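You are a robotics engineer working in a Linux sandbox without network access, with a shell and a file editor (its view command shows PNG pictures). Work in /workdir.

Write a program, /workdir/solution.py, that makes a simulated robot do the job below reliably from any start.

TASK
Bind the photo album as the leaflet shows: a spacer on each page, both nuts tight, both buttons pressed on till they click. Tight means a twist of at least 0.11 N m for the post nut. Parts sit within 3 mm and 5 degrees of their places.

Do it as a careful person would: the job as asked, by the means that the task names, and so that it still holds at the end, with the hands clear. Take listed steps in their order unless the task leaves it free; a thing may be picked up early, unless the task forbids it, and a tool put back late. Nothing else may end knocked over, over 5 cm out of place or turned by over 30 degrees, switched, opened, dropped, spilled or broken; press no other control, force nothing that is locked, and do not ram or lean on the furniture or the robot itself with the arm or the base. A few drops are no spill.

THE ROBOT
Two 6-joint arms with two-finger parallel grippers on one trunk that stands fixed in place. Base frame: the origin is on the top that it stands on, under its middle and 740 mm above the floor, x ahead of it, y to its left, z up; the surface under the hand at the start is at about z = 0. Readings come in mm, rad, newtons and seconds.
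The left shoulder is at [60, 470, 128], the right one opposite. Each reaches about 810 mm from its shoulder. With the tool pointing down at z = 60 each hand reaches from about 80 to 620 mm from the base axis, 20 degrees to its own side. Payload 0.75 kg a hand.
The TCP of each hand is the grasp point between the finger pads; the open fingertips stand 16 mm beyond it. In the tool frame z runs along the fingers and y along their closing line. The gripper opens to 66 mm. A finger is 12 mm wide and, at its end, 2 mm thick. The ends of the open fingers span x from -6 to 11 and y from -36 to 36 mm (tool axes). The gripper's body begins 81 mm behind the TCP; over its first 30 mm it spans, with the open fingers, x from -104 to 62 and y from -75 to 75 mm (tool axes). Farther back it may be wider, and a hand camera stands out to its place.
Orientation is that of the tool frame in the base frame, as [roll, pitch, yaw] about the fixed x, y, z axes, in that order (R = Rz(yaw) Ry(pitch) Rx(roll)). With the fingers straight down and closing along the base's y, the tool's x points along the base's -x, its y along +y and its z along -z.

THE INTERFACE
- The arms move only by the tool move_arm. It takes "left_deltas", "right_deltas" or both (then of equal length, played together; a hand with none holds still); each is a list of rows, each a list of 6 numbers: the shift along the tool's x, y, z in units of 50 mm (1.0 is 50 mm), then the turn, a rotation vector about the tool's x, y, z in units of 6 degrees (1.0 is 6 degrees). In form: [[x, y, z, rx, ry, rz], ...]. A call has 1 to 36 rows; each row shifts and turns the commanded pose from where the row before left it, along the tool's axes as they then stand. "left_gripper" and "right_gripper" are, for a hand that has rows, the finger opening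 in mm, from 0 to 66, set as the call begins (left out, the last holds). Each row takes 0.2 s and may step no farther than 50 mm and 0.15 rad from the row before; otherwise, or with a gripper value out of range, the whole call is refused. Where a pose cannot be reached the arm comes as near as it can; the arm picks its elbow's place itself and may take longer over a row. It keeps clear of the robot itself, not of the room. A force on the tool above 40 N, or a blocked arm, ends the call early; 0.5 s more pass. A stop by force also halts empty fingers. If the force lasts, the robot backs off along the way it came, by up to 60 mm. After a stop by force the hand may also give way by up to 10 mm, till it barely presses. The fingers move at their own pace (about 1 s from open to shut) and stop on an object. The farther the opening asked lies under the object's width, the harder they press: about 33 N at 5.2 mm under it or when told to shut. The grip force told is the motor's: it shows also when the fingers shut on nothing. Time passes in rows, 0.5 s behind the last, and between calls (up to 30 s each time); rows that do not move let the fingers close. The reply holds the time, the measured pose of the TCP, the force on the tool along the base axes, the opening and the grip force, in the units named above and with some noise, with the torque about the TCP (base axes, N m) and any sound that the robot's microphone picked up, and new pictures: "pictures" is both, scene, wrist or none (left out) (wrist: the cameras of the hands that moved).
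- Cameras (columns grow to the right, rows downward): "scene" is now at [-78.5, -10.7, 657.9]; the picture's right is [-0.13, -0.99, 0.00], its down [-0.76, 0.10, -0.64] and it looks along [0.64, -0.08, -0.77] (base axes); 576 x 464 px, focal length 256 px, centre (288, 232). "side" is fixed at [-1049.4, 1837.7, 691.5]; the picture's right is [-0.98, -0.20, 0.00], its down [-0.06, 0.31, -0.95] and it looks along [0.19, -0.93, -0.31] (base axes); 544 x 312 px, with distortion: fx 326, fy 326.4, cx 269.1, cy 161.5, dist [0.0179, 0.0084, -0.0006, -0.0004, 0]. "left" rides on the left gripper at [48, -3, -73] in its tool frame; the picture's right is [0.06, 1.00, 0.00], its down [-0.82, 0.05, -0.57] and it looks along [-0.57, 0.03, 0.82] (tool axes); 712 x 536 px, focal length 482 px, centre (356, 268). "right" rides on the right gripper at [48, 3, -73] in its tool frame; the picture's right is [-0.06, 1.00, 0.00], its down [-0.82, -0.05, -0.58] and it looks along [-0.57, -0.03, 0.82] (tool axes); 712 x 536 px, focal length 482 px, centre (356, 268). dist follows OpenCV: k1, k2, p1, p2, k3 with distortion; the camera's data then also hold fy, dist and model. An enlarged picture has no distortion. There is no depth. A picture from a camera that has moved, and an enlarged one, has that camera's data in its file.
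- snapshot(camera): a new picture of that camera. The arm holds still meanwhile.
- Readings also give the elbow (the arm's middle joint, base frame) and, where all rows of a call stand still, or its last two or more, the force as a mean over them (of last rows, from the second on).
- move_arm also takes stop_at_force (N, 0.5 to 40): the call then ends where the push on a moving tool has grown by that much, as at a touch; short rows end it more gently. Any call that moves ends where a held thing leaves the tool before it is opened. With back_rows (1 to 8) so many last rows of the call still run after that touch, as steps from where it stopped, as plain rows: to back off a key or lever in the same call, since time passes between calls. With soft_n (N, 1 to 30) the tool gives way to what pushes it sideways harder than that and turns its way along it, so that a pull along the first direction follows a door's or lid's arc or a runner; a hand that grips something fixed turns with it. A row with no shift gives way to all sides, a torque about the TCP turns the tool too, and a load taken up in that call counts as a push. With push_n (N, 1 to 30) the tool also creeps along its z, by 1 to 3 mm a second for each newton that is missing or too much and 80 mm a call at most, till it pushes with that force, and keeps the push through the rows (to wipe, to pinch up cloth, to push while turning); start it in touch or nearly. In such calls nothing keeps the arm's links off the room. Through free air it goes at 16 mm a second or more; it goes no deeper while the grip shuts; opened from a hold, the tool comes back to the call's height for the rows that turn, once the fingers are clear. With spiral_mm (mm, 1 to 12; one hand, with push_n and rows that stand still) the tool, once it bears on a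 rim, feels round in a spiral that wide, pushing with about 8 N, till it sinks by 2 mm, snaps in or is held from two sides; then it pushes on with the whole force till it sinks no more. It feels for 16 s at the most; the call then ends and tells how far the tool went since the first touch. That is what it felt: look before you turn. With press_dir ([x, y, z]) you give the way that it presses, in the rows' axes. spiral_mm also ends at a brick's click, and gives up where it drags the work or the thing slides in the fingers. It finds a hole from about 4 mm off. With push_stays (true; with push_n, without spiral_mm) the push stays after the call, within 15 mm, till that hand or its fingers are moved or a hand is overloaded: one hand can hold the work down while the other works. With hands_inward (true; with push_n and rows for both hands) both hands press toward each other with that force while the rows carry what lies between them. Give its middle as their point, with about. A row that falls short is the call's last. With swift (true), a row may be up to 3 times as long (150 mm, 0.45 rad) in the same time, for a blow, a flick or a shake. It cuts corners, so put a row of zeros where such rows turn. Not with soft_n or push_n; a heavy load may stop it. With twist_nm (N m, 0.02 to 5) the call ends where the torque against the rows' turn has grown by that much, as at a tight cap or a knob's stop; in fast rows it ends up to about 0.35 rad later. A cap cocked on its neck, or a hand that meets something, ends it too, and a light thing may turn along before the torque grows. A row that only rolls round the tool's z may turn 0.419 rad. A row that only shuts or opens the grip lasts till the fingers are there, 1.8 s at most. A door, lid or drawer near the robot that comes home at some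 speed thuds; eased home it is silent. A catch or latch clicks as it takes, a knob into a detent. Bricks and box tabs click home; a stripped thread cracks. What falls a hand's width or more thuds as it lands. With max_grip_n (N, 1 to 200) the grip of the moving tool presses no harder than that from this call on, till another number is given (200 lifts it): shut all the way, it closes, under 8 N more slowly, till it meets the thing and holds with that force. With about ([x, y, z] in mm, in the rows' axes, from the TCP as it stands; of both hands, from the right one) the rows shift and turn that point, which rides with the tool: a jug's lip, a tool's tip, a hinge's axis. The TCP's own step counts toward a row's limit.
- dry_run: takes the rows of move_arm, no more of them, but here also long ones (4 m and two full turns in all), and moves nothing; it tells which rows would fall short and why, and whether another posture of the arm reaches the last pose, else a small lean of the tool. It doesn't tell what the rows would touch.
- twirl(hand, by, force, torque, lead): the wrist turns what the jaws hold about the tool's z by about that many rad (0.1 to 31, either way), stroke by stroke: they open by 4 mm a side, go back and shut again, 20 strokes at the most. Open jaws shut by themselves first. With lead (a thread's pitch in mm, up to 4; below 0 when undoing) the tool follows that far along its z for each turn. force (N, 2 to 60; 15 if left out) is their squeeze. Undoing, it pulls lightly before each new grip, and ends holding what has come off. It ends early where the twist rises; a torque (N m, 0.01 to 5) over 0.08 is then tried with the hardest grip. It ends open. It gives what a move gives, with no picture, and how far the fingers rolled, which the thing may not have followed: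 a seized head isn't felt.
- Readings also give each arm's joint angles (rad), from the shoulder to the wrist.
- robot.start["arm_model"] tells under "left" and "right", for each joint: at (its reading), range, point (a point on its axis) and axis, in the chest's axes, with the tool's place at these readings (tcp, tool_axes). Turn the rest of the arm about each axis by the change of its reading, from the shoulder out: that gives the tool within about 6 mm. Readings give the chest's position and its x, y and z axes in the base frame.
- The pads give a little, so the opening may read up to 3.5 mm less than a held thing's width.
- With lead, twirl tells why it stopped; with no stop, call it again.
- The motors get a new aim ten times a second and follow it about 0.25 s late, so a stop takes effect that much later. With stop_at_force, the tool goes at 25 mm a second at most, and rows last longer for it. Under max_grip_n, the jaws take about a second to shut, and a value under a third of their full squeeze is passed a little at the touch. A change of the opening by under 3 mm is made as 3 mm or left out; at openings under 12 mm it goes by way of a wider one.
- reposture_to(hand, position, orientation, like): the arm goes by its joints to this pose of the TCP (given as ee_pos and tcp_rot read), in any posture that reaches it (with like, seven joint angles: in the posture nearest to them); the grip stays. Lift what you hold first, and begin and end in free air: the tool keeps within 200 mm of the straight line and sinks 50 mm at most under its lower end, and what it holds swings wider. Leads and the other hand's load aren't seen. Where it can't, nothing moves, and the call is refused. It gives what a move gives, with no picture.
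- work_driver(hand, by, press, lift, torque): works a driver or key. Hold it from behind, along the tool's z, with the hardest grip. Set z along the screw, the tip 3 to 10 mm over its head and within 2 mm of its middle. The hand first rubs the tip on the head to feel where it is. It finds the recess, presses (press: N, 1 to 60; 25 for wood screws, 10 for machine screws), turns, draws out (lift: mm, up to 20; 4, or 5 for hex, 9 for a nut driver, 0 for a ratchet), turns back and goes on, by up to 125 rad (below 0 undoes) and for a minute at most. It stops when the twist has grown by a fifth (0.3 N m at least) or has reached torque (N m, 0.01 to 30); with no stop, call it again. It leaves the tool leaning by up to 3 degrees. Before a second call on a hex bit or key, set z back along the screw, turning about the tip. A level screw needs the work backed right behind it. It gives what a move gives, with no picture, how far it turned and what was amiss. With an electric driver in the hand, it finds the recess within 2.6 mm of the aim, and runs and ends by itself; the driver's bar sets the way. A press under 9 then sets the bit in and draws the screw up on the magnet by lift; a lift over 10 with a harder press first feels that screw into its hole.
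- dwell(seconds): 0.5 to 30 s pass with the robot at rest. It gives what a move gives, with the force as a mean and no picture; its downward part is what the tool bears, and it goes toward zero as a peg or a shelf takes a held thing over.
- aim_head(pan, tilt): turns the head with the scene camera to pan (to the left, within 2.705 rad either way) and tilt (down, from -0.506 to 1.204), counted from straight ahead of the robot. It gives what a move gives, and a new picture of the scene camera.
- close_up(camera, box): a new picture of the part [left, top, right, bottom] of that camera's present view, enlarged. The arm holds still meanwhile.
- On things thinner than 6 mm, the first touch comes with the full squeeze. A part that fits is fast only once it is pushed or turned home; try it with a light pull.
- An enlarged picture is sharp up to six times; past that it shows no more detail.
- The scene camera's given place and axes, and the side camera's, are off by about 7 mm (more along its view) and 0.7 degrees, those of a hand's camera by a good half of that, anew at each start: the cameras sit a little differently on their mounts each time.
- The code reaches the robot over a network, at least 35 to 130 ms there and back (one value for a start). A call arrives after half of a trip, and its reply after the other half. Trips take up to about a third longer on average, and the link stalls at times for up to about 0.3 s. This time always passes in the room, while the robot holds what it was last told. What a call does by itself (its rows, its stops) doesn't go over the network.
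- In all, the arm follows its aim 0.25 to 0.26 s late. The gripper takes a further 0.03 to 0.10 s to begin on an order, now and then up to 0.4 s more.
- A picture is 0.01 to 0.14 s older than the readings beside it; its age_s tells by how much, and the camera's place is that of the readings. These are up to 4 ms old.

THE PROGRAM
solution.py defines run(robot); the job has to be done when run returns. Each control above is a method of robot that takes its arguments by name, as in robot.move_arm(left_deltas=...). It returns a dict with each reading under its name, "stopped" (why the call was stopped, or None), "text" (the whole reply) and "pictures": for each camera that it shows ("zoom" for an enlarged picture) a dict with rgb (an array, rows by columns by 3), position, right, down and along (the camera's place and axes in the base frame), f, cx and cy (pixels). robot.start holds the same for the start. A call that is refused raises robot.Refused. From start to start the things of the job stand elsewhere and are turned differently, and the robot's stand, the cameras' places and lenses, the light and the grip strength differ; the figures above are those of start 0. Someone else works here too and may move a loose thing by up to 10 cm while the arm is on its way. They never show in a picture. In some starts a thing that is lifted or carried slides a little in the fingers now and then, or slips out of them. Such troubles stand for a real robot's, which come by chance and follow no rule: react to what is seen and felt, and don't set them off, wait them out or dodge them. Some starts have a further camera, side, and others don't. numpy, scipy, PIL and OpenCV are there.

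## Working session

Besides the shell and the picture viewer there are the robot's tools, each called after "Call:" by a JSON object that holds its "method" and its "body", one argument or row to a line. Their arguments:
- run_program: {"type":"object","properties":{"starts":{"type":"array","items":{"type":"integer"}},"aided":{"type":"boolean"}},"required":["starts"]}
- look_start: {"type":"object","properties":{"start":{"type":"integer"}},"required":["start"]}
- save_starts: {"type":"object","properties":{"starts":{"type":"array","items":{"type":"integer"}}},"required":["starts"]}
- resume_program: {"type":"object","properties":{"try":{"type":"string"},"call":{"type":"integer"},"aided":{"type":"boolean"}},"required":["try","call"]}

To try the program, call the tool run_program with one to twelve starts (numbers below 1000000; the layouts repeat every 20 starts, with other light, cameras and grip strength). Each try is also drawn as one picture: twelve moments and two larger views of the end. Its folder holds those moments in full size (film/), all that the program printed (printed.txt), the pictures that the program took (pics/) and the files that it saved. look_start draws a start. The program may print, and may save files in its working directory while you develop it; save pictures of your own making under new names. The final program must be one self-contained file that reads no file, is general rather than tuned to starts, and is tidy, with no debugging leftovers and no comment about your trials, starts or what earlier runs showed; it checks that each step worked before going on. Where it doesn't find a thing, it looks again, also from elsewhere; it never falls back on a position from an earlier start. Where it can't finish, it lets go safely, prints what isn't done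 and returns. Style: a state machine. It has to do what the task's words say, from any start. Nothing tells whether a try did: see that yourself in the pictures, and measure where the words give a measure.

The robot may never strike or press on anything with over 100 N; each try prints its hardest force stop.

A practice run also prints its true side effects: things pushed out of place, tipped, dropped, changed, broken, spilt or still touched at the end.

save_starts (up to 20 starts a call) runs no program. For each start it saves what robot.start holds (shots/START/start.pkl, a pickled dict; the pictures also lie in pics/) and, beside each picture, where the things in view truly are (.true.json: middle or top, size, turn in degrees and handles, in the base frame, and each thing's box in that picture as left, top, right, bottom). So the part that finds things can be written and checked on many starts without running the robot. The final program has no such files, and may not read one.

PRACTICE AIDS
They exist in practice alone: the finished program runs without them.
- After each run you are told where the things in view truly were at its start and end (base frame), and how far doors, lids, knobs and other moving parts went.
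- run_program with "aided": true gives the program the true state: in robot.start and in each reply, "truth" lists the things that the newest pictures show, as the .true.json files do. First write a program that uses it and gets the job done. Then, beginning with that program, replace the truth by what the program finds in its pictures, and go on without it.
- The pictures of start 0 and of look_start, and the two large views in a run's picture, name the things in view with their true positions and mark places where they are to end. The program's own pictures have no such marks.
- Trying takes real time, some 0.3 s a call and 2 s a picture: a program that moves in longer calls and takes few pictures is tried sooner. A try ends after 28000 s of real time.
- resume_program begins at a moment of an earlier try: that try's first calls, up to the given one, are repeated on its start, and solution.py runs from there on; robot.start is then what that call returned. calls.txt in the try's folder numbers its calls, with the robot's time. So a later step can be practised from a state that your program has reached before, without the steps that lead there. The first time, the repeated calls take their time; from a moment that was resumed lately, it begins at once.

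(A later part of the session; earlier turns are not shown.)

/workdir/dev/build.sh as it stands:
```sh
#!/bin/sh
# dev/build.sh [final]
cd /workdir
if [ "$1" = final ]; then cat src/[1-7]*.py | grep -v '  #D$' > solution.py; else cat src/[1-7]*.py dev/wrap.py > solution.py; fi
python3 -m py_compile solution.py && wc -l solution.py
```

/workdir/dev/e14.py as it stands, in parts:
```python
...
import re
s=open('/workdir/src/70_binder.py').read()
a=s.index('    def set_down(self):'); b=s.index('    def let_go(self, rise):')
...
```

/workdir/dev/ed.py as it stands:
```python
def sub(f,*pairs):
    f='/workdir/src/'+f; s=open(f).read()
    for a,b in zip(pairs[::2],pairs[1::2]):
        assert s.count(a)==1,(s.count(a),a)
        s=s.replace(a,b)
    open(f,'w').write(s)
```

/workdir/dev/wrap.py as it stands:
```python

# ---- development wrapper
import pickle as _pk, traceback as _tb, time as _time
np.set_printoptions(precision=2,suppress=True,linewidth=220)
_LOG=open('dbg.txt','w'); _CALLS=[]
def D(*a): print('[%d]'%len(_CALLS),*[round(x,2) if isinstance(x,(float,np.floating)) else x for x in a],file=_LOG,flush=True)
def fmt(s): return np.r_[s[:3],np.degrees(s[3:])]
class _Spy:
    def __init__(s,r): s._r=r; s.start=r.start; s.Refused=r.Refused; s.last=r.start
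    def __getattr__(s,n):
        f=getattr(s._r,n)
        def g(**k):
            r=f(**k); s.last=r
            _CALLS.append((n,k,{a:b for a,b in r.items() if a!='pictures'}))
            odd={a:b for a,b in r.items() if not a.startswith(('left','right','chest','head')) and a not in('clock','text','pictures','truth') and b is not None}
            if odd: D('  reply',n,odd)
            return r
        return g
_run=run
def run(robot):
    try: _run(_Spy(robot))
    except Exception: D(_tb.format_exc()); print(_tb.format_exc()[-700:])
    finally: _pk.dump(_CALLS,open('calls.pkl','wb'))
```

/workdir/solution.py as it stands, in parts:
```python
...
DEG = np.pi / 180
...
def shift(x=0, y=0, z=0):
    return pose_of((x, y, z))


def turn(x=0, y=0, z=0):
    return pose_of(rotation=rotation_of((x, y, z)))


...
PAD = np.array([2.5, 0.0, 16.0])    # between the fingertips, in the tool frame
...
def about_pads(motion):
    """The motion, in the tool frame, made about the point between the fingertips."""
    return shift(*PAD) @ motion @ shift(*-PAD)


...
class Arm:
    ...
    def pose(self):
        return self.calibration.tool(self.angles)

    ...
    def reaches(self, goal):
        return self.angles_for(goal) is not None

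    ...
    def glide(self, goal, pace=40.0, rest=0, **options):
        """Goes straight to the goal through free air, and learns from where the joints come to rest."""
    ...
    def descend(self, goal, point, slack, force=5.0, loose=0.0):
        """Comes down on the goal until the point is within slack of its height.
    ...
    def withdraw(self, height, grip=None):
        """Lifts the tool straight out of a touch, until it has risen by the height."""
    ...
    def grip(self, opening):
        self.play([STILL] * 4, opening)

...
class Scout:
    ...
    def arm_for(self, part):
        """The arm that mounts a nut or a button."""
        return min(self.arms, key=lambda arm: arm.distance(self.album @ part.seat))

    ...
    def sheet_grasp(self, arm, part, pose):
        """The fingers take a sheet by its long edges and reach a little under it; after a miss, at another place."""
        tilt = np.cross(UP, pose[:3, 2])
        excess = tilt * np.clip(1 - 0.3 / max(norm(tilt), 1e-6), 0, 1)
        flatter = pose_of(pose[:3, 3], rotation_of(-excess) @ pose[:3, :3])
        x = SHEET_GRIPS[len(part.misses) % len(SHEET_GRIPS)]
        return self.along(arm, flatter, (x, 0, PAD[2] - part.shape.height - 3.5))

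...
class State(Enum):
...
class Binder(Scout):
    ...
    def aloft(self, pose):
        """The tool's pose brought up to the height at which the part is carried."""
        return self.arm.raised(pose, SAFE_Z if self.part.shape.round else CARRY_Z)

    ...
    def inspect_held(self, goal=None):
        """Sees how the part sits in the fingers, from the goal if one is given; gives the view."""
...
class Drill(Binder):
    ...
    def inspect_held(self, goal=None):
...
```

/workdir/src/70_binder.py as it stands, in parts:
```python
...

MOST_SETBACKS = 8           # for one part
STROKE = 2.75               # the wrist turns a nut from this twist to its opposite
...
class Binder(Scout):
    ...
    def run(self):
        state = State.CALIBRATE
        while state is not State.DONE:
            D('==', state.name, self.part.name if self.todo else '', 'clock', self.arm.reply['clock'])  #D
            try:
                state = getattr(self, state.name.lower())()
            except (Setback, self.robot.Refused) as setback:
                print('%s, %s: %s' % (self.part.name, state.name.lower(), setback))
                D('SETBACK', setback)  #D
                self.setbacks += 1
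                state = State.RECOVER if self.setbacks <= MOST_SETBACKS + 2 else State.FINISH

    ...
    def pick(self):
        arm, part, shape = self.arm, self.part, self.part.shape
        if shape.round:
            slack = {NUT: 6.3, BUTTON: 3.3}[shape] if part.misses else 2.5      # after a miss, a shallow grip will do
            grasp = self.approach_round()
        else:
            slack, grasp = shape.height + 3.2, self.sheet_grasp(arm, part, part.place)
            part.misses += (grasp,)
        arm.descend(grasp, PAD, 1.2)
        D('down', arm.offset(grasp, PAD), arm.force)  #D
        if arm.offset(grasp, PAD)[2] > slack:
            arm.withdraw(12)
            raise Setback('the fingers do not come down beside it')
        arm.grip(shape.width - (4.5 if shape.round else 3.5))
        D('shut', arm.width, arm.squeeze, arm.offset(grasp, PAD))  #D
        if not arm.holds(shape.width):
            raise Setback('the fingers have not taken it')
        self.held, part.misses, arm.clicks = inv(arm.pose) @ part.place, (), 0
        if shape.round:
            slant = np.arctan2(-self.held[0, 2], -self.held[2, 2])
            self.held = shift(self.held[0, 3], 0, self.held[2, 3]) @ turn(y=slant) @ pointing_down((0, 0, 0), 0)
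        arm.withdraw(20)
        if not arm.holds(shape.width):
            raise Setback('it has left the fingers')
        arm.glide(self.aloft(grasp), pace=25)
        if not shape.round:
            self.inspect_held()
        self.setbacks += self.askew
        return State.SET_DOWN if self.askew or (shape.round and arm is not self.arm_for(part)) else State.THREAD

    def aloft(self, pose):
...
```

```bash
cd /workdir; cat > dev/drill2.py <<'EOF'


class Drill(Binder):
    """development only: takes sheets so that they hang down"""
    rng = np.random.default_rng()
    done_for = None

    def pick(self):
        arm, part = self.arm, self.part
        if self.done_for is part:
            return super().pick()
        self.done_for = part
        grasp = self.sheet_grasp(arm, part, part.place)
        for lean in (self.rng.choice([50, 50, 45, 25]), 45, 40, 35, 30, 20):
            g = shift(z=1) @ grasp @ about_pads(turn(y=-lean * DEG))
            if arm.reaches(g) and arm.reaches(shift(z=110) @ g):
                break
        arm.glide(shift(z=40) @ g, pace=20); arm.glide(shift(z=24) @ g, pace=20)
        arm.descend(g, PAD, 1.2)
        arm.grip(part.shape.width - 3.5)
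        self.held = inv(grasp) @ part.place
        arm.withdraw(20); arm.glide(shift(z=110) @ g, pace=20); arm.glide(self.aloft(grasp))
        T = [t for t in self.robot.last.get('truth') or [] if t.get('centre') and norm(t['centre'] - arm.pose[:3, 3]) < 95]
        D('SAG', lean, arm.width, arm.squeeze, [(t['name'], t.get('tilt')) for t in T])
        self.inspect_held()
        return State.SET_DOWN if self.askew else State.THREAD

    def check(self):
        state = super().check()
        return State.FINISH if len(self.mounted) >= 8 else state


def run(robot):
    Drill(robot).run()
EOF
cat src/[1-7]*.py dev/drill2.py dev/wrap.py > solution.py; python3 -m py_compile solution.py
```

```text
(no output)
```

Call:
{"method": "run_program", "body": {
  "starts": [100,101],
  "aided": true
}}

```text
start 100: the program ran to its end; ended at 723 s after 488 calls; force stops 0; side effects: none; picture: runs/037_start100/film.png
truly, at the start (base frame, mm): album page middle [352.0, -279.0, 19.0], turned -89.0 degrees; spacer strip middle [405.0, 392.0, 18.0], turned 0.0 degrees; album page middle [270.0, 222.0, 19.0], turned -90.0 degrees; spacer strip middle [405.0, 362.0, 18.0], turned 0.0 degrees; album page middle [450.0, 222.0, 19.0], turned -90.0 degrees; spacer strip middle [405.0, 332.0, 18.0], turned 0.0 degrees; album page middle [262.0, -280.0, 19.0], turned -89.0 degrees; spacer strip middle [398.0, -395.0, 18.0], turned 1.0 degrees; album page middle [360.0, 222.0, 19.0], turned -90.0 degrees; spacer strip middle [398.0, -437.0, 18.0], turned 1.0 degrees; front cover middle [442.0, -279.0, 21.0], turned -89.0 degrees; post nut middle [292.0, 370.0, 14.0], turned -90.0 degrees; post nut middle [163.0, 148.0, 7.0], turned -20.0 degrees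; snap button middle [305.0, -477.0, 6.0], turned -11.0 degrees; snap button middle [173.0, -208.0, 6.0], turned -5.0 degrees; right page board middle [352.0, -327.0, 8.0], turned -89.0 degrees
truly, at the end (base frame, mm): album page middle [376.0, -30.0, 24.0], turned -90.0 degrees; spacer strip middle [398.0, -30.0, 25.0], turned -90.0 degrees; album page middle [375.0, -30.0, 29.0], turned -90.0 degrees; spacer strip middle [397.0, -30.0, 30.0], turned -90.0 degrees; album page middle [375.0, -29.0, 34.0], turned -90.0 degrees; spacer strip middle [397.0, -29.0, 35.0], turned -90.0 degrees; album page middle [376.0, -30.0, 39.0], turned -90.0 degrees; spacer strip middle [397.0, -30.0, 40.0], turned 90.0 degrees; album page middle [360.0, 222.0, 19.0], turned -90.0 degrees; spacer strip middle [398.0, -437.0, 18.0], turned 1.0 degrees; front cover middle [442.0, -279.0, 21.0], turned -89.0 degrees; post nut middle [292.0, 370.0, 14.0], turned -90.0 degrees; post nut middle [163.0, 148.0, 7.0], turned -20.0 degrees; snap button middle [305.0, -477.0, 6.0], turned -11.0 degrees; snap button middle [173.0, -208.0, 6.0], turned -5.0 degrees; right page board middle [352.0, -327.0, 8.0], turned -89.0 degrees
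the spacer on the red page, pick: it is not seen in the fingers
the orange page, pick: it is not seen in the fingers
the spacer on the orange page, pick: it is not seen in the fingers
the yellow page, pick: it is not seen in the fingers
the spacer on the yellow page, pick: it is not seen in the fingers
the green page, pick: it is not seen in the fingers
the spacer on the green page, pick: it is not seen in the fingers
Not done: the purple page, the spacer on the purple page, the front cover, the left nut, the right nut, the red button, the yellow button.

start 101: the program ran to its end; ended at 730 s after 485 calls; force stops 0; side effects: none; picture: runs/037_start101/film.png
truly, at the start (base frame, mm): album page middle [306.0, -205.0, 19.0], turned -87.0 degrees; spacer strip middle [359.0, 467.0, 18.0], turned 0.0 degrees; album page middle [225.0, 297.0, 19.0], turned -90.0 degrees; spacer strip middle [359.0, 437.0, 18.0], turned 0.0 degrees; album page middle [405.0, 298.0, 19.0], turned -90.0 degrees; spacer strip middle [359.0, 407.0, 18.0], turned 0.0 degrees; album page middle [217.0, -210.0, 19.0], turned -87.0 degrees; spacer strip middle [357.0, -319.0, 18.0], turned 3.0 degrees; album page middle [315.0, 297.0, 19.0], turned -90.0 degrees; spacer strip middle [360.0, -361.0, 18.0], turned 3.0 degrees; front cover middle [396.0, -200.0, 21.0], turned -87.0 degrees; post nut middle [246.0, 445.0, 14.0], turned -90.0 degrees; post nut middle [34.0, 226.0, 7.0], turned 50.0 degrees; snap button middle [248.0, -348.0, 13.0], turned -87.0 degrees; snap button middle [60.0, -181.0, 6.0], turned 9.0 degrees; back cover middle [325.0, 20.0, 39.0], turned -90.0 degrees
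truly, at the end (base frame, mm): album page middle [325.0, 21.0, 24.0], turned -90.0 degrees; spacer strip middle [347.0, 21.0, 30.0], turned -90.0 degrees; album page middle [325.0, 20.0, 29.0], turned -90.0 degrees; spacer strip middle [347.0, 21.0, 35.0], turned -90.0 degrees; album page middle [325.0, 21.0, 34.0], turned -90.0 degrees; spacer strip middle [347.0, 21.0, 25.0], turned -90.0 degrees; album page middle [325.0, 21.0, 39.0], turned -89.0 degrees; spacer strip middle [357.0, -319.0, 18.0], turned 3.0 degrees; album page middle [315.0, 297.0, 19.0], turned -90.0 degrees; spacer strip middle [347.0, 20.0, 40.0], turned 91.0 degrees; front cover middle [396.0, -200.0, 21.0], turned -87.0 degrees; post nut middle [246.0, 445.0, 14.0], turned -90.0 degrees; post nut middle [34.0, 226.0, 7.0], turned 50.0 degrees; snap button middle [248.0, -348.0, 13.0], turned -87.0 degrees; snap button middle [60.0, -181.0, 6.0], turned 9.0 degrees; left page board middle [314.0, 345.0, 8.0], turned -90.0 degrees
the red page, pick: it is not seen in the fingers
the yellow page, pick: it is not seen in the fingers
the green page, pick: it is not seen in the fingers
Not done: the purple page, the spacer on the purple page, the front cover, the left nut, the right nut, the red button, the yellow button.
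```

```bash
cd /workdir; grep -h -A1 "SAG\|\] set " runs/037_start10[01]/dbg.txt | grep -v "rise\|^--" | cut -c1-130 | head -50; grep -h "examine" runs/037_start101/dbg.txt | cut -c1-150
```

```text
[58] SAG 25 57.4 17.8 [('album page', 25)]
[59] held 0.83 158 0.91 [  3.74   0.27 -22.38  -0.23 -25.32  -0.31] 57.4 17.8
[69] set [ 0.27 -0.11  3.26] [1.3 0.3 1.8] 155.36 0.78 1.79
[113] SAG 45 13.4 17.7 [('spacer strip', 45)]
[114] held 0.21 18 0.54 [  7.97   2.82 -17.08   1.5   20.19   1.62] 13.4 17.4
[125] set [-0.77  0.56  2.84] [ 1.7 -0.9  2.4] 178.46 1.54 0.23
[170] SAG 45 57.4 16.9 [('album page', 45)]
[171] held 0.17 33 0.35 [ -4.77   0.77 -19.01  -3.99  15.72   0.97] 57.4 17.0
[182] set [-0.43  0.12  3.55] [1.3 0.3 3.4] 178.38 1.62 -0.82
[225] SAG 50 13.4 18.2 [('spacer strip', 51)]
[226] held 0.19 17 0.54 [  2.84   1.14 -18.12   1.02  17.36  -0.2 ] 13.4 18.8
[237] set [0.01 0.46 2.74] [ 1.2 -1.6  3.1] 178.1 1.9 0.31
[278] SAG 50 57.4 17.0 [('album page', 50)]
[279] held 0.22 44 0.11 [ 1.35 -1.13 -3.49 -1.36 -0.2  -1.86] 57.4 16.8
[290] set [-0.18  0.51  3.07] [0.3 0.4 2.3] 178.25 1.75 -1.12
[337] SAG 45 13.4 18.7 [('spacer strip', 46)]
[338] held 0.19 15 0.41 [-9.04 -1.18  3.68  1.9  -1.53  0.71] 13.4 18.1
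[349] set [-0.12  0.49  2.44] [ 1.2 -0.4  2.9] 178.44 1.56 0.49
[395] SAG 45 57.4 16.9 [('album page', 46)]
[396] held 0.17 34 0.11 [-0.5  -0.44 -3.68 -3.12 -3.44 -0.65] 57.4 16.1
[407] set [-0.95 -0.13  1.61] [1.5 0.8 2.5] 178.94 1.06 0.91
[448] SAG 50 13.4 18.4 [('spacer strip', 50)]
[449] held 0.21 17 0.54 [  8.42   0.6  -26.43  -0.8  -33.39  -0.73] 13.4 18.2
[460] set [-0.84 -0.78  2.52] [0.2 0.4 3.1] 178.2 1.8 -0.26
[58] SAG 45 57.6 13.2 [('album page', 46)]
[59] held 0.17 32 0.42 [ 10.38  -0.57 -24.63   0.62 -27.88   1.77] 57.6 12.5
[70] set [-0.85 -0.08  1.56] [ 0.9 -0.1  4.1] 178.65 1.35 0.91
[115] SAG 25 13.4 14.0 [('spacer strip', 25)]
[116] held 0.92 71 0.92 [ -1.42   0.37 -21.89  -0.06  24.81   0.45] 13.4 14.1
[126] set [ 0.04 -1.26  3.37] [ 0.1 -1.5  2.1] 157.09 1.91 0.66
[170] SAG 25 57.6 13.1 [('album page', 25)]
[171] held 0.81 153 0.9 [ -2.71  -0.6  -22.38  -0.26  25.    -0.57] 57.6 12.7
[181] set [-1.05 -1.23  3.32] [ 0.1 -0.4  2.4] 155.64 0.7 -1.8
[226] SAG 20 13.4 14.3 [('spacer strip', 20)]
[227] held 0.94 73 0.92 [ -0.37  -0.18 -17.74  -0.81  19.7    0.01] 13.4 13.8
[237] set [ 0.02 -0.46  3.87] [ 0.7 -0.4  3.2] 162.07 1.79 0.07
[280] SAG 50 57.5 12.7 [('album page', 49)]
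[281] held 0.21 39 0.15 [-11.93  -1.39  -1.04  -0.56   2.29  -1.89] 57.5 12.9
[291] set [-0.11  0.68  2.98] [0.6 0.1 2.8] 178.52 1.48 -1.2
[334] SAG 25 13.4 13.9 [('spacer strip', 30)]
[335] held 0.91 68 0.88 [ -4.22   0.45 -26.49   0.37  29.72   0.44] 13.4 13.8
[344] set [-0.73 -1.56  4.87] [-0.9 -1.3  2. ] 152.46 2.19 0.48
[387] SAG 50 57.5 12.5 [('album page', 53)]
[388] held 0.21 42 0.08 [ -9.52   0.07 -17.44   6.98 -11.61   0.63] 57.5 13.3
[399] set [-0.01 -0.4   2.72] [0.7 1.6 3. ] 178.42 1.58 0.71
[441] SAG 25 13.4 14.3 [('spacer strip', 25)]
[442] held 1.0 82 1.0 [  1.1   -0.14 -21.76   0.03 -25.1    0.18] 13.4 14.5
[452] set [-0.18 -0.32  3.45] [1.2 0.1 4.2] 157.24 2.35 -0.84
[47] examine the red page [ 308.  -204.5   18.5] -> 0.99 202 0.92 red [ 308.1  -204.29   19.46] 0.11 -86.84
[73] examine the red page [ 308.1  -204.29   19.46] -> 1.0 203 0.96 red [ 306.84 -201.22   19.48] 0.18 -86.72
[104] examine the spacer on the red page [359.  407.5  19.5] -> 0.99 95 1.0 kraft [358.34 408.04  19.44] 0.43 0.37
[129] examine the spacer on the red page [358.34 408.04  19.44] -> 1.0 96 1.0 kraft [358.71 406.77  19.13] 0.67 0.31
[159] examine the orange page [225.5 296.5  18.5] -> 0.93 191 1.0 orange [224.56 297.31  18.63] 0.19 -89.62
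[185] examine the orange page [224.56 297.31  18.63] -> 0.96 198 1.0 orange [223.49 296.08  18.77] 0.2 -90.15
[215] examine the spacer on the orange page [357.5 467.5  19.5] -> 0.98 96 1.0 kraft [358.17 467.69  19.35] 0.12 0.34
[240] examine the spacer on the orange page [358.17 467.69  19.35] -> 0.99 95 1.0 kraft [357.93 467.25  19.47] 0.7 0.28
[269] examine the yellow page [404.  298.   18.5] -> 0.95 197 1.0 yellow [404.41 298.09  18.66] 0.24 -89.71
[294] examine the yellow page [404.41 298.09  18.66] -> 0.96 197 1.0 yellow [405.11 293.95  18.62] 0.27 -88.89
[323] examine the spacer on the yellow page [359.  437.5  19.5] -> 0.99 95 1.0 kraft [358.18 437.91  19.14] 0.22 0.37
[347] examine the spacer on the yellow page [358.18 437.91  19.14] -> 0.99 95 1.0 kraft [357.8  436.31  19.17] 0.18 0.28
[376] examine the green page [ 218.  -209.    18.5] -> 0.99 202 0.96 green [ 218.26 -209.11   19.73] 0.08 -86.87
[402] examine the green page [ 218.26 -209.11   19.73] -> 0.98 200 0.96 green [ 217.43 -204.06   19.77] 0.14 -86.48
[430] examine the spacer on the green page [ 362.  -360.5   19.5] -> 0.98 92 1.0 kraft [ 361.39 -359.6    20.6 ] 0.24 -176.83
[455] examine the spacer on the green page [ 361.39 -359.6    20.6 ] -> 0.98 93 1.0 kraft [ 361.64 -360.52   20.5 ] 0.54 -176.9
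```

```bash
cd /workdir; dev/build.sh; cp solution.py bak/sol_038.py; cat src/30_vision.py
```

```text
1688 solution.py

# ---------------------------------------------------------------- seeing

def tone(rgb):
    """Colours as two logarithmic ratios and a lightly weighted brightness."""
    log = np.log(np.asarray(rgb, np.float32) + 12)
    return np.stack([log[..., 0] - log[..., 1], log[..., 2] - log[..., 1], 0.35 * log.mean(-1)], -1)


def colour_name(seen):
    """The sheets' colour that a tone is nearest to; the bright ones are told apart by hue alone."""
    hues = {name: tone(COLOURS[name])[:2] for name in PAGE_COLOURS + ('teal',)}
    if norm(seen[:2] - tone(COLOURS['kraft'])[:2]) < 0.27:
        return 'kraft'
    return max(hues, key=lambda name: seen[:2] @ hues[name] / norm(hues[name]))


def camera_pose(picture):
    axes = np.c_[picture['right'], picture['down'], picture['along']]
    return pose_of(picture['position'], nearest_rotation(axes))


class View:
    """A picture with the pose of its camera, its colour cast and the parts that the fingers hide."""

    def __init__(self, picture, pose, cast=np.zeros(3)):
        self.rgb = np.asarray(picture['rgb'], np.float32)
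        self.pose, self.cast, self.focal = pose, cast, float(picture['f'])
        self.centre = np.array([picture['cx'], picture['cy']], float) - 0.5
        self.clear = np.ones(self.rgb.shape[:2], np.float32)

    def project(self, points):
        local = apply(inv(self.pose), points)
        return self.centre + self.focal * local[..., :2] / np.maximum(local[..., 2:], 1.0)

    @staticmethod
    def read(image, pixels):
        grid = np.clip(pixels, -9, 9999).reshape(len(pixels), -1, 2).astype(np.float32)
        values = cv2.remap(image, grid, None, cv2.INTER_LINEAR)
        return values.reshape(pixels.shape[:-1] + image.shape[2:])

    def shows(self, pixels):
        return self.read(self.clear, pixels) > 0.99

    def hide(self, points):
        outline = cv2.convexHull(self.project(points).round().astype(np.int32))
        cv2.fillConvexPoly(self.clear, outline, 0)

    def expected(self, colour):
        return tone(COLOURS[colour]) + self.cast

    def tone_at(self, points):
        """The middling tone at those of the points that show, or None."""
        pixels = self.project(points)
        pixels = pixels[self.shows(pixels)]
        return tone(np.median(self.read(self.rgb, pixels), 0)) if len(pixels) > 5 else None


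@dataclass
class Sighting:
    pose: np.ndarray
    support: float = 0.0        # share of the edges in view that were found where they belong
    count: int = 0              # how many these are
    keys: float = 0.0           # that share among the key edges
    colour: str = None          # the sheets' colour that is nearest to its face's
    information: np.ndarray = None

    @property
    def merit(self):
        return self.support * self.count

    def sure(self, support=0.65, count=25):
        return self.support >= support and self.count >= count


def from_below(view, shape, pose):
    """Whether the view shows the thing's underside."""
    return shape.below.any() and apply(inv(pose), view.pose[:3, 3])[2] < -shape.height / 2


def trace_edges(view, shape, pose, ink, radius):
    """Looks across each edge of the shape, radius pixels either way.

    Gives the rows in view, for each the pixel of its edge and the normal there, and which were found.
    """
    points = apply(pose, shape.points)
    outward, span = shape.outward @ pose[:3, :3].T, shape.span @ pose[:3, :3].T
    to_eye = view.pose[:3, 3] - points
    facing = (outward * to_eye).sum(1) / norm(to_eye, axis=1)
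    pixels = view.project(points)
    along = view.project(points + span) - pixels
    rows = np.flatnonzero((facing >= shape.facing[:, 0]) & (facing <= shape.facing[:, 1])
                          & (shape.below == from_below(view, shape, pose))
                          & view.shows(pixels + along) & view.shows(pixels - along))
    if len(rows) == 0:
        return rows, pixels[rows], pixels[rows], rows > 0
    pixels, along = pixels[rows], along[rows]
    normal = along[:, ::-1] * (-1, 1) / norm(along, axis=1)[:, None]
    normal *= np.sign(((view.project(points[rows] + 0.1 * outward[rows]) - pixels) * normal).sum(1))[:, None]
    offsets = np.arange(-radius - 3, radius + 3.01, 0.5)
    lines = pixels[:, None] + offsets[:, None] * normal[:, None]
    strips = lines[:, :, None] + np.linspace(-1, 1, 7)[:, None] * along[:, None, None]
    profile = np.median(view.read(view.rgb, strips), 2)
    inks = np.where(shape.white[rows, None], view.expected('white'), ink)
    if shape.glossy:
        signal = 300 * profile / (profile.sum(2, keepdims=True) + 10)
        foreign = 0.6 * norm((tone(profile) - inks[:, None])[..., :2], axis=2)
    else:
        signal, foreign = profile ** 2 / 255, norm(tone(profile) - inks[:, None], axis=2)
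    slope = norm(gaussian_filter1d(signal, 1.6, axis=1, order=1), axis=2)
    inner, outer = np.roll(foreign, 4, 1), np.roll(foreign, -4, 1)
    visible = view.shows(lines)
    score = slope * np.exp(-(inner / 0.35) ** 2 - 0.5 * (offsets / radius) ** 2) * (outer > inner + 0.02)
    score *= (slope >= np.roll(slope, 1, 1)) & (slope > np.roll(slope, -1, 1))
    score *= np.roll(visible, 5, 1) & np.roll(visible, -5, 1) & (abs(offsets) <= radius)
    each, best = np.arange(len(rows)), score.argmax(1).clip(1, len(offsets) - 2)
    before, peak, after = (slope[each, best + k] for k in (-1, 0, 1))
    offset = offsets[best] - 0.15 + 0.25 * (before - after) / np.minimum(before - 2 * peak + after, -1e-6)
    found = (score[each, best] > 0.8) & (inner[each, best] < shape.shading)
    return rows, pixels + offset[:, None] * normal, normal, found


def edge_errors(view, pose, points, pixels, normals):
    """Distances in pixels of the projected points from their edges, and their slopes by a step of the pose."""
    to_camera = inv(view.pose) @ pose
    local = apply(to_camera, points)
    depth = np.maximum(local[:, 2:], 1.0)
    errors = ((view.centre + view.focal * local[:, :2] / depth - pixels) * normals).sum(1)
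    pull = np.c_[normals, -(normals * local[:, :2] / depth).sum(1)] * view.focal / depth @ to_camera[:3, :3]
    return errors, np.c_[pull, np.cross(points, pull)]


def fit_shape(views, shape, colour, guess, sigma, reach=3.0):
    """Fits the shape's edges to the views, from a guess that is good to about reach mm."""
    pose = guess
    widest = np.clip(reach * views[0].focal / norm(guess[:3, 3] - views[0].pose[:3, 3]), 3, 60)
    for radius in [widest] + [widest * 0.6 ** k for k in range(7) if widest * 0.6 ** k > 3] + [3, 2.5]:
        faces = [apply(pose, shape.face - 0.8 * shape.height * UP * from_below(view, shape, pose)) for view in views]
        inks = [(view, view.tone_at(face)) for view, face in zip(views, faces)]
        inks = [(view, ink) for view, ink in inks if ink is not None]
        traces = [(view, *trace_edges(view, shape, pose, view.expected(colour) if shape.glossy else ink, radius))
                  for view, ink in inks]
        if sum(trace[4].sum() for trace in traces) < 10:
            return Sighting(guess)
        keys = np.concatenate([shape.key[trace[1]] for trace in traces])
        found = np.concatenate([trace[4] for trace in traces])
        for scale in np.maximum(radius / np.array([2, 3, 5, 8, 8]), 0.4):
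            parts = [edge_errors(view, pose, shape.points[rows], pixels, normals)
                     for view, rows, pixels, normals, _ in traces]
            errors, slopes = (np.concatenate(part) for part in zip(*parts))
            weights = found * (1 + keys) / (scale ** 2 + errors ** 2)
            information = slopes.T @ (slopes * weights[:, None])
            pull = slopes.T @ (weights * errors) + step_between(guess, pose) / sigma ** 2
            pose = pose @ step_pose(-np.linalg.solve(information + np.diag(sigma ** -2), pull))
    good = found & (abs(errors) < (1.2 if len(views) == 1 else 1.8))
    return Sighting(pose, good.mean(), good.sum(), good[keys].mean() if keys.any() else 1.0,
                    colour_name(np.mean([ink - view.cast for view, ink in inks], 0)), information)


def best_fit(views, shape, colour, guesses, sigma, reach):
    """The best of the fits from several guesses."""
    best = Sighting(np.eye(4))
    for guess in guesses:
        best = max(best, fit_shape(views, shape, colour, guess, sigma, reach), key=lambda fit: fit.merit)
        if best.sure(0.9):
            break
    return best


def tones_on(views, grid):
    """For each view, which points of a grid it shows, and their tones without its colour cast."""
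    for view in views:
        pixels = view.project(grid)
        blur = max(0.3, 0.5 * norm(grid[0, 1] - grid[0, 0]) * view.focal / norm(view.pose[:3, 3] - grid.mean((0, 1))))
        shows = view.shows(pixels)
        if shows.any():
            yield shows, tone(view.read(cv2.GaussianBlur(view.rgb, (0, 0), blur), pixels)[shows]) - view.cast


def colour_scores(views, colour, grid, sought, stencils):
    """For each stencil, how well it matches the patches of the colour at each point of the grid."""
    likeness, seen = np.zeros(sought.shape, np.float32), np.zeros_like(sought)
    for shows, tones in tones_on(views, grid):
        foreign = norm(tones - tone(COLOURS[colour]), axis=1) / (0.2 if colour in ('kraft', 'white') else 0.4)
        likeness[shows] = np.maximum(likeness[shows], np.exp(-foreign ** 2))
        seen |= shows
    likeness[~seen] = 0.2
    return np.array([cv2.filter2D(likeness * sought, -1, stencil) for stencil in stencils])


def disc_scores(views, shape, colour, grid, sought, u, v):
    """How much richer in the colour than all round it a disc is at each point; gloss may hide the colour itself."""
    radius, hue = shape.width / 2, tone(COLOURS[colour])[:2]
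    inner, outer = abs(np.hypot(u, v) / radius - 0.72) < 0.28, abs(np.hypot(u, v) - radius - 4.5) < 2.5
    sectors = [abs(wrapped(np.arctan2(v, u) - way)) < 26 * DEG for way in ALL_ROUND[::9]]
    stencils = [(inner & each) / np.sum(inner & each) - (outer & each) / np.sum(outer & each) for each in sectors]
    two_best = np.zeros((2, *sought.shape), np.float32)
    for shows, tones in tones_on(views, grid):
        richness = np.zeros(sought.shape, np.float32)
        richness[shows] = np.clip((tones[:, :2] @ hue - abs(tones[:, :2] @ (hue[1], -hue[0]))) / (hue @ hue), 0, 1)
        weakest = np.sort([cv2.filter2D(richness, -1, stencil) for stencil in stencils], 0)[:3].mean(0)
        whole = cv2.erode(shows.astype(np.uint8), np.uint8(np.hypot(u, v) < radius))
        two_best = np.sort([*two_best, cv2.dilate(weakest * whole, np.ones((3, 3)))], 0)[1:]
    return two_best.sum(0, keepdims=True) * sought


def propose(views, shape, colour, low, high, z, yaws, most=1, least=0.1, ignored=()):
    """Poses at height z, between the corners low and high, where the thing's colour has its outline.

    least is the lowest score that counts; ignored lists outlines with their poses, in which nothing is sought.
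    """
    cell = 1.0 if shape is NUT else 1.5
    reach = int((np.hypot(shape.length, shape.width) / 2 + 6) / cell)
    xs, ys = (np.arange(low[i] - reach * cell, high[i] + reach * cell, cell) for i in (0, 1))
    grid = np.stack(np.meshgrid(xs, ys, [z], indexing='ij'), -1)[:, :, 0]
    sought = np.all([np.ones(grid.shape[:2])] + [other.beyond(pose, grid) >= 5 for other, pose in ignored], 0)
    u, v = cell * np.mgrid[-reach:reach + 1, -reach:reach + 1]
    if shape.glossy:
        scores = disc_scores(views, shape, colour, grid, sought, u, v)
    else:
        scores = colour_scores(views, colour, grid, sought, [shape.stencil(yaw, u, v) for yaw in yaws])
    scores = scores[:, reach:-reach, reach:-reach]
    best, which = scores.max(0), scores.argmax(0)
    grid, proposals = grid[reach:-reach, reach:-reach], []
    while len(proposals) < most and best.max() > least:
        at = np.unravel_index(best.argmax(), best.shape)
        proposals.append(level(grid[at], yaws[which[at]]))
        best[shape.beyond(proposals[-1], grid) < 8] = 0
    return proposals


def dark_holes(view, pose):
    """Where the four holes of a button seem to lie in the plane of the pose, in order round their middle."""
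    cell = 0.1
    grid = np.stack(np.meshgrid(*[np.arange(-8, 8, cell)] * 2, [0], indexing='ij'), -1)[:, :, 0]
    face = np.log(view.read(view.rgb, view.project(apply(pose, grid))).sum(-1) + 30)
    dark = cv2.GaussianBlur(face, (0, 0), 1.6 / cell) - cv2.GaussianBlur(face, (0, 0), 0.7 / cell)
    dark[norm(grid, axis=2) > 7.5] = 0
    holes = []
    for _ in range(4):
        distance = norm(grid - grid[np.unravel_index(dark.argmax(), dark.shape)], axis=2)
        weights = np.maximum(dark - 0.4 * dark.max(), 1e-9) * (distance < 2)
        holes.append(np.average(grid.reshape(-1, 3), 0, weights.ravel()))
        dark[distance < 3] = 0
    ways = holes - np.mean(holes, 0)
    return apply(pose, holes)[np.argsort(np.arctan2(ways[:, 1], ways[:, 0]))]


def button_pose(views, pose):
    """A button's pose from its holes, which tell its lean better than its outline; None if they do not show."""
    sights = []
    for view in views:
        eye, holes = view.pose[:3, 3], dark_holes(view, pose)
        square = np.allclose(norm(holes - holes.mean(0), axis=1), BUTTON_HOLES, atol=1.2)
        if square and view.shows(view.project(holes)).all():
            first = sights[0][1] if sights else holes
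            holes = min((np.roll(holes, count, 0) for count in range(4)), key=lambda holes: norm(holes - first))
            sights.append((eye, holes))
    if len(sights) < 2:
        return None
    points = []
    for index in range(4):
        rays = [(holes[index] - eye) / norm(holes[index] - eye) for eye, holes in sights]
        across = [np.eye(3) - np.outer(ray, ray) for ray in rays]
        points.append(np.linalg.solve(sum(across), sum(each @ eye for each, (eye, _) in zip(across, sights))))
    first, second = points[0] - points[2], points[1] - points[3]
    if not np.allclose([norm(first), norm(second), norm(first + second) / np.sqrt(2)], 2 * BUTTON_HOLES, atol=0.5):
        return None
    return pose_of(np.mean(points, 0), nearest_rotation(np.c_[first, second, np.cross(first, second)]))


def fit_round(views, shape, colour, place):
    """Fits a nut or a button near the place, whether it stands, leans, lies on its side or is upside down."""
    levels = (0, BOARD_Z, RACK_Z + 3) if place[2, 3] < 45 else (place[2, 3] - shape.height, BACK_Z)
    low, high = place[:2, 3] - 20, place[:2, 3] + 20
    flat = [guess for z in levels for guess in propose(views, shape, colour, low, high, z + shape.height, [0])]
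    tilts = [turn(tilt * np.cos(way), tilt * np.sin(way))
             for tilt, step in ((0.45, 12), (0.9, 9), (1.57, 6)) for way in ALL_ROUND[::step]]
    leaning = [guess @ shift(z=-4) @ tilt @ shift(z=4) for guess in flat[:2] for tilt in tilts]
    fit = best_fit(views, shape, colour, flat + leaning, spread(5, 5, 15, 1), 5)
    from_holes = button_pose(views, fit.pose) if shape is BUTTON and fit.sure(0.5, 50) else None
    D('  outline', fit.support, fit.count, fit.keys, fit.pose[:3, 3], tilt_of(fit.pose) / DEG, from_holes is not None)  #D
    if from_holes is not None:
        return Sighting(from_holes @ shift(z=0.4), 1.0, fit.count, 1.0)
    if shape is NUT and fit.sure(0.8) and fit.keys > 0.6:
        return fit
    overturned = [guess @ shift(z=-shape.height) @ turn(x=np.pi) for guess in flat]
    return max(fit, best_fit(views, shape, colour, overturned, spread(5, 5, 5, 1), 5), key=lambda fit: fit.merit)


def hues_at(views, points):
    """The hue at each of the points in each of the views; NaN where it does not show."""
    hues = []
    for view in views:
        pixels = view.project(points)
        seen = tone(view.read(cv2.GaussianBlur(view.rgb, (0, 0), 1.0), pixels)) - view.cast
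        hues.append(np.where(view.shows(pixels)[..., None], seen[..., :2], np.nan))
    return np.ma.masked_invalid(hues)


def commonest(hues):
    return np.ma.median(hues.reshape(-1, 2), 0).filled(0)


def clutter(hues, bare):
    """For each row of points, how much its hues differ from that of bare ground."""
    strange = np.ma.minimum(((hues - bare) ** 2).sum(-1), 0.4 ** 2)
    return np.sqrt(strange.mean(0).filled(0.2 ** 2).mean(1))
```

```bash
cd /workdir; cat > dev/e15.py <<'EOF'
from ed import sub
sub('70_binder.py',
"""        self.setbacks += self.askew
        return State.SET_DOWN if self.askew or (shape.round and arm is not self.arm_for(part)) else State.THREAD
""",
"""        if self.askew or (shape.round and arm is not self.arm_for(part)):
            self.setbacks += 1
            return State.SET_DOWN
        return State.THREAD
""",
"""MOST_SETBACKS = 8           # for one part""",
"""MOST_SETBACKS = 10          # for one part; laying it down again counts as one""",
"""            except (Setback, self.robot.Refused) as setback:
                print('%s, %s""",
"""            except (Setback, self.robot.Refused, np.linalg.LinAlgError) as setback:
                print('%s, %s""")
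EOF
cd dev && python3 e15.py && cd .. && dev/build.sh && export OMP_NUM_THREADS=1 && timeout 500 python3 dev/mock.py 0.04 | tail -5; cp solution.py bak/sol_038.py
```

```text
1690 solution.py
the spacer on the red page, thread: it has left the fingers
The album is bound.
521 709.3000000000168
```

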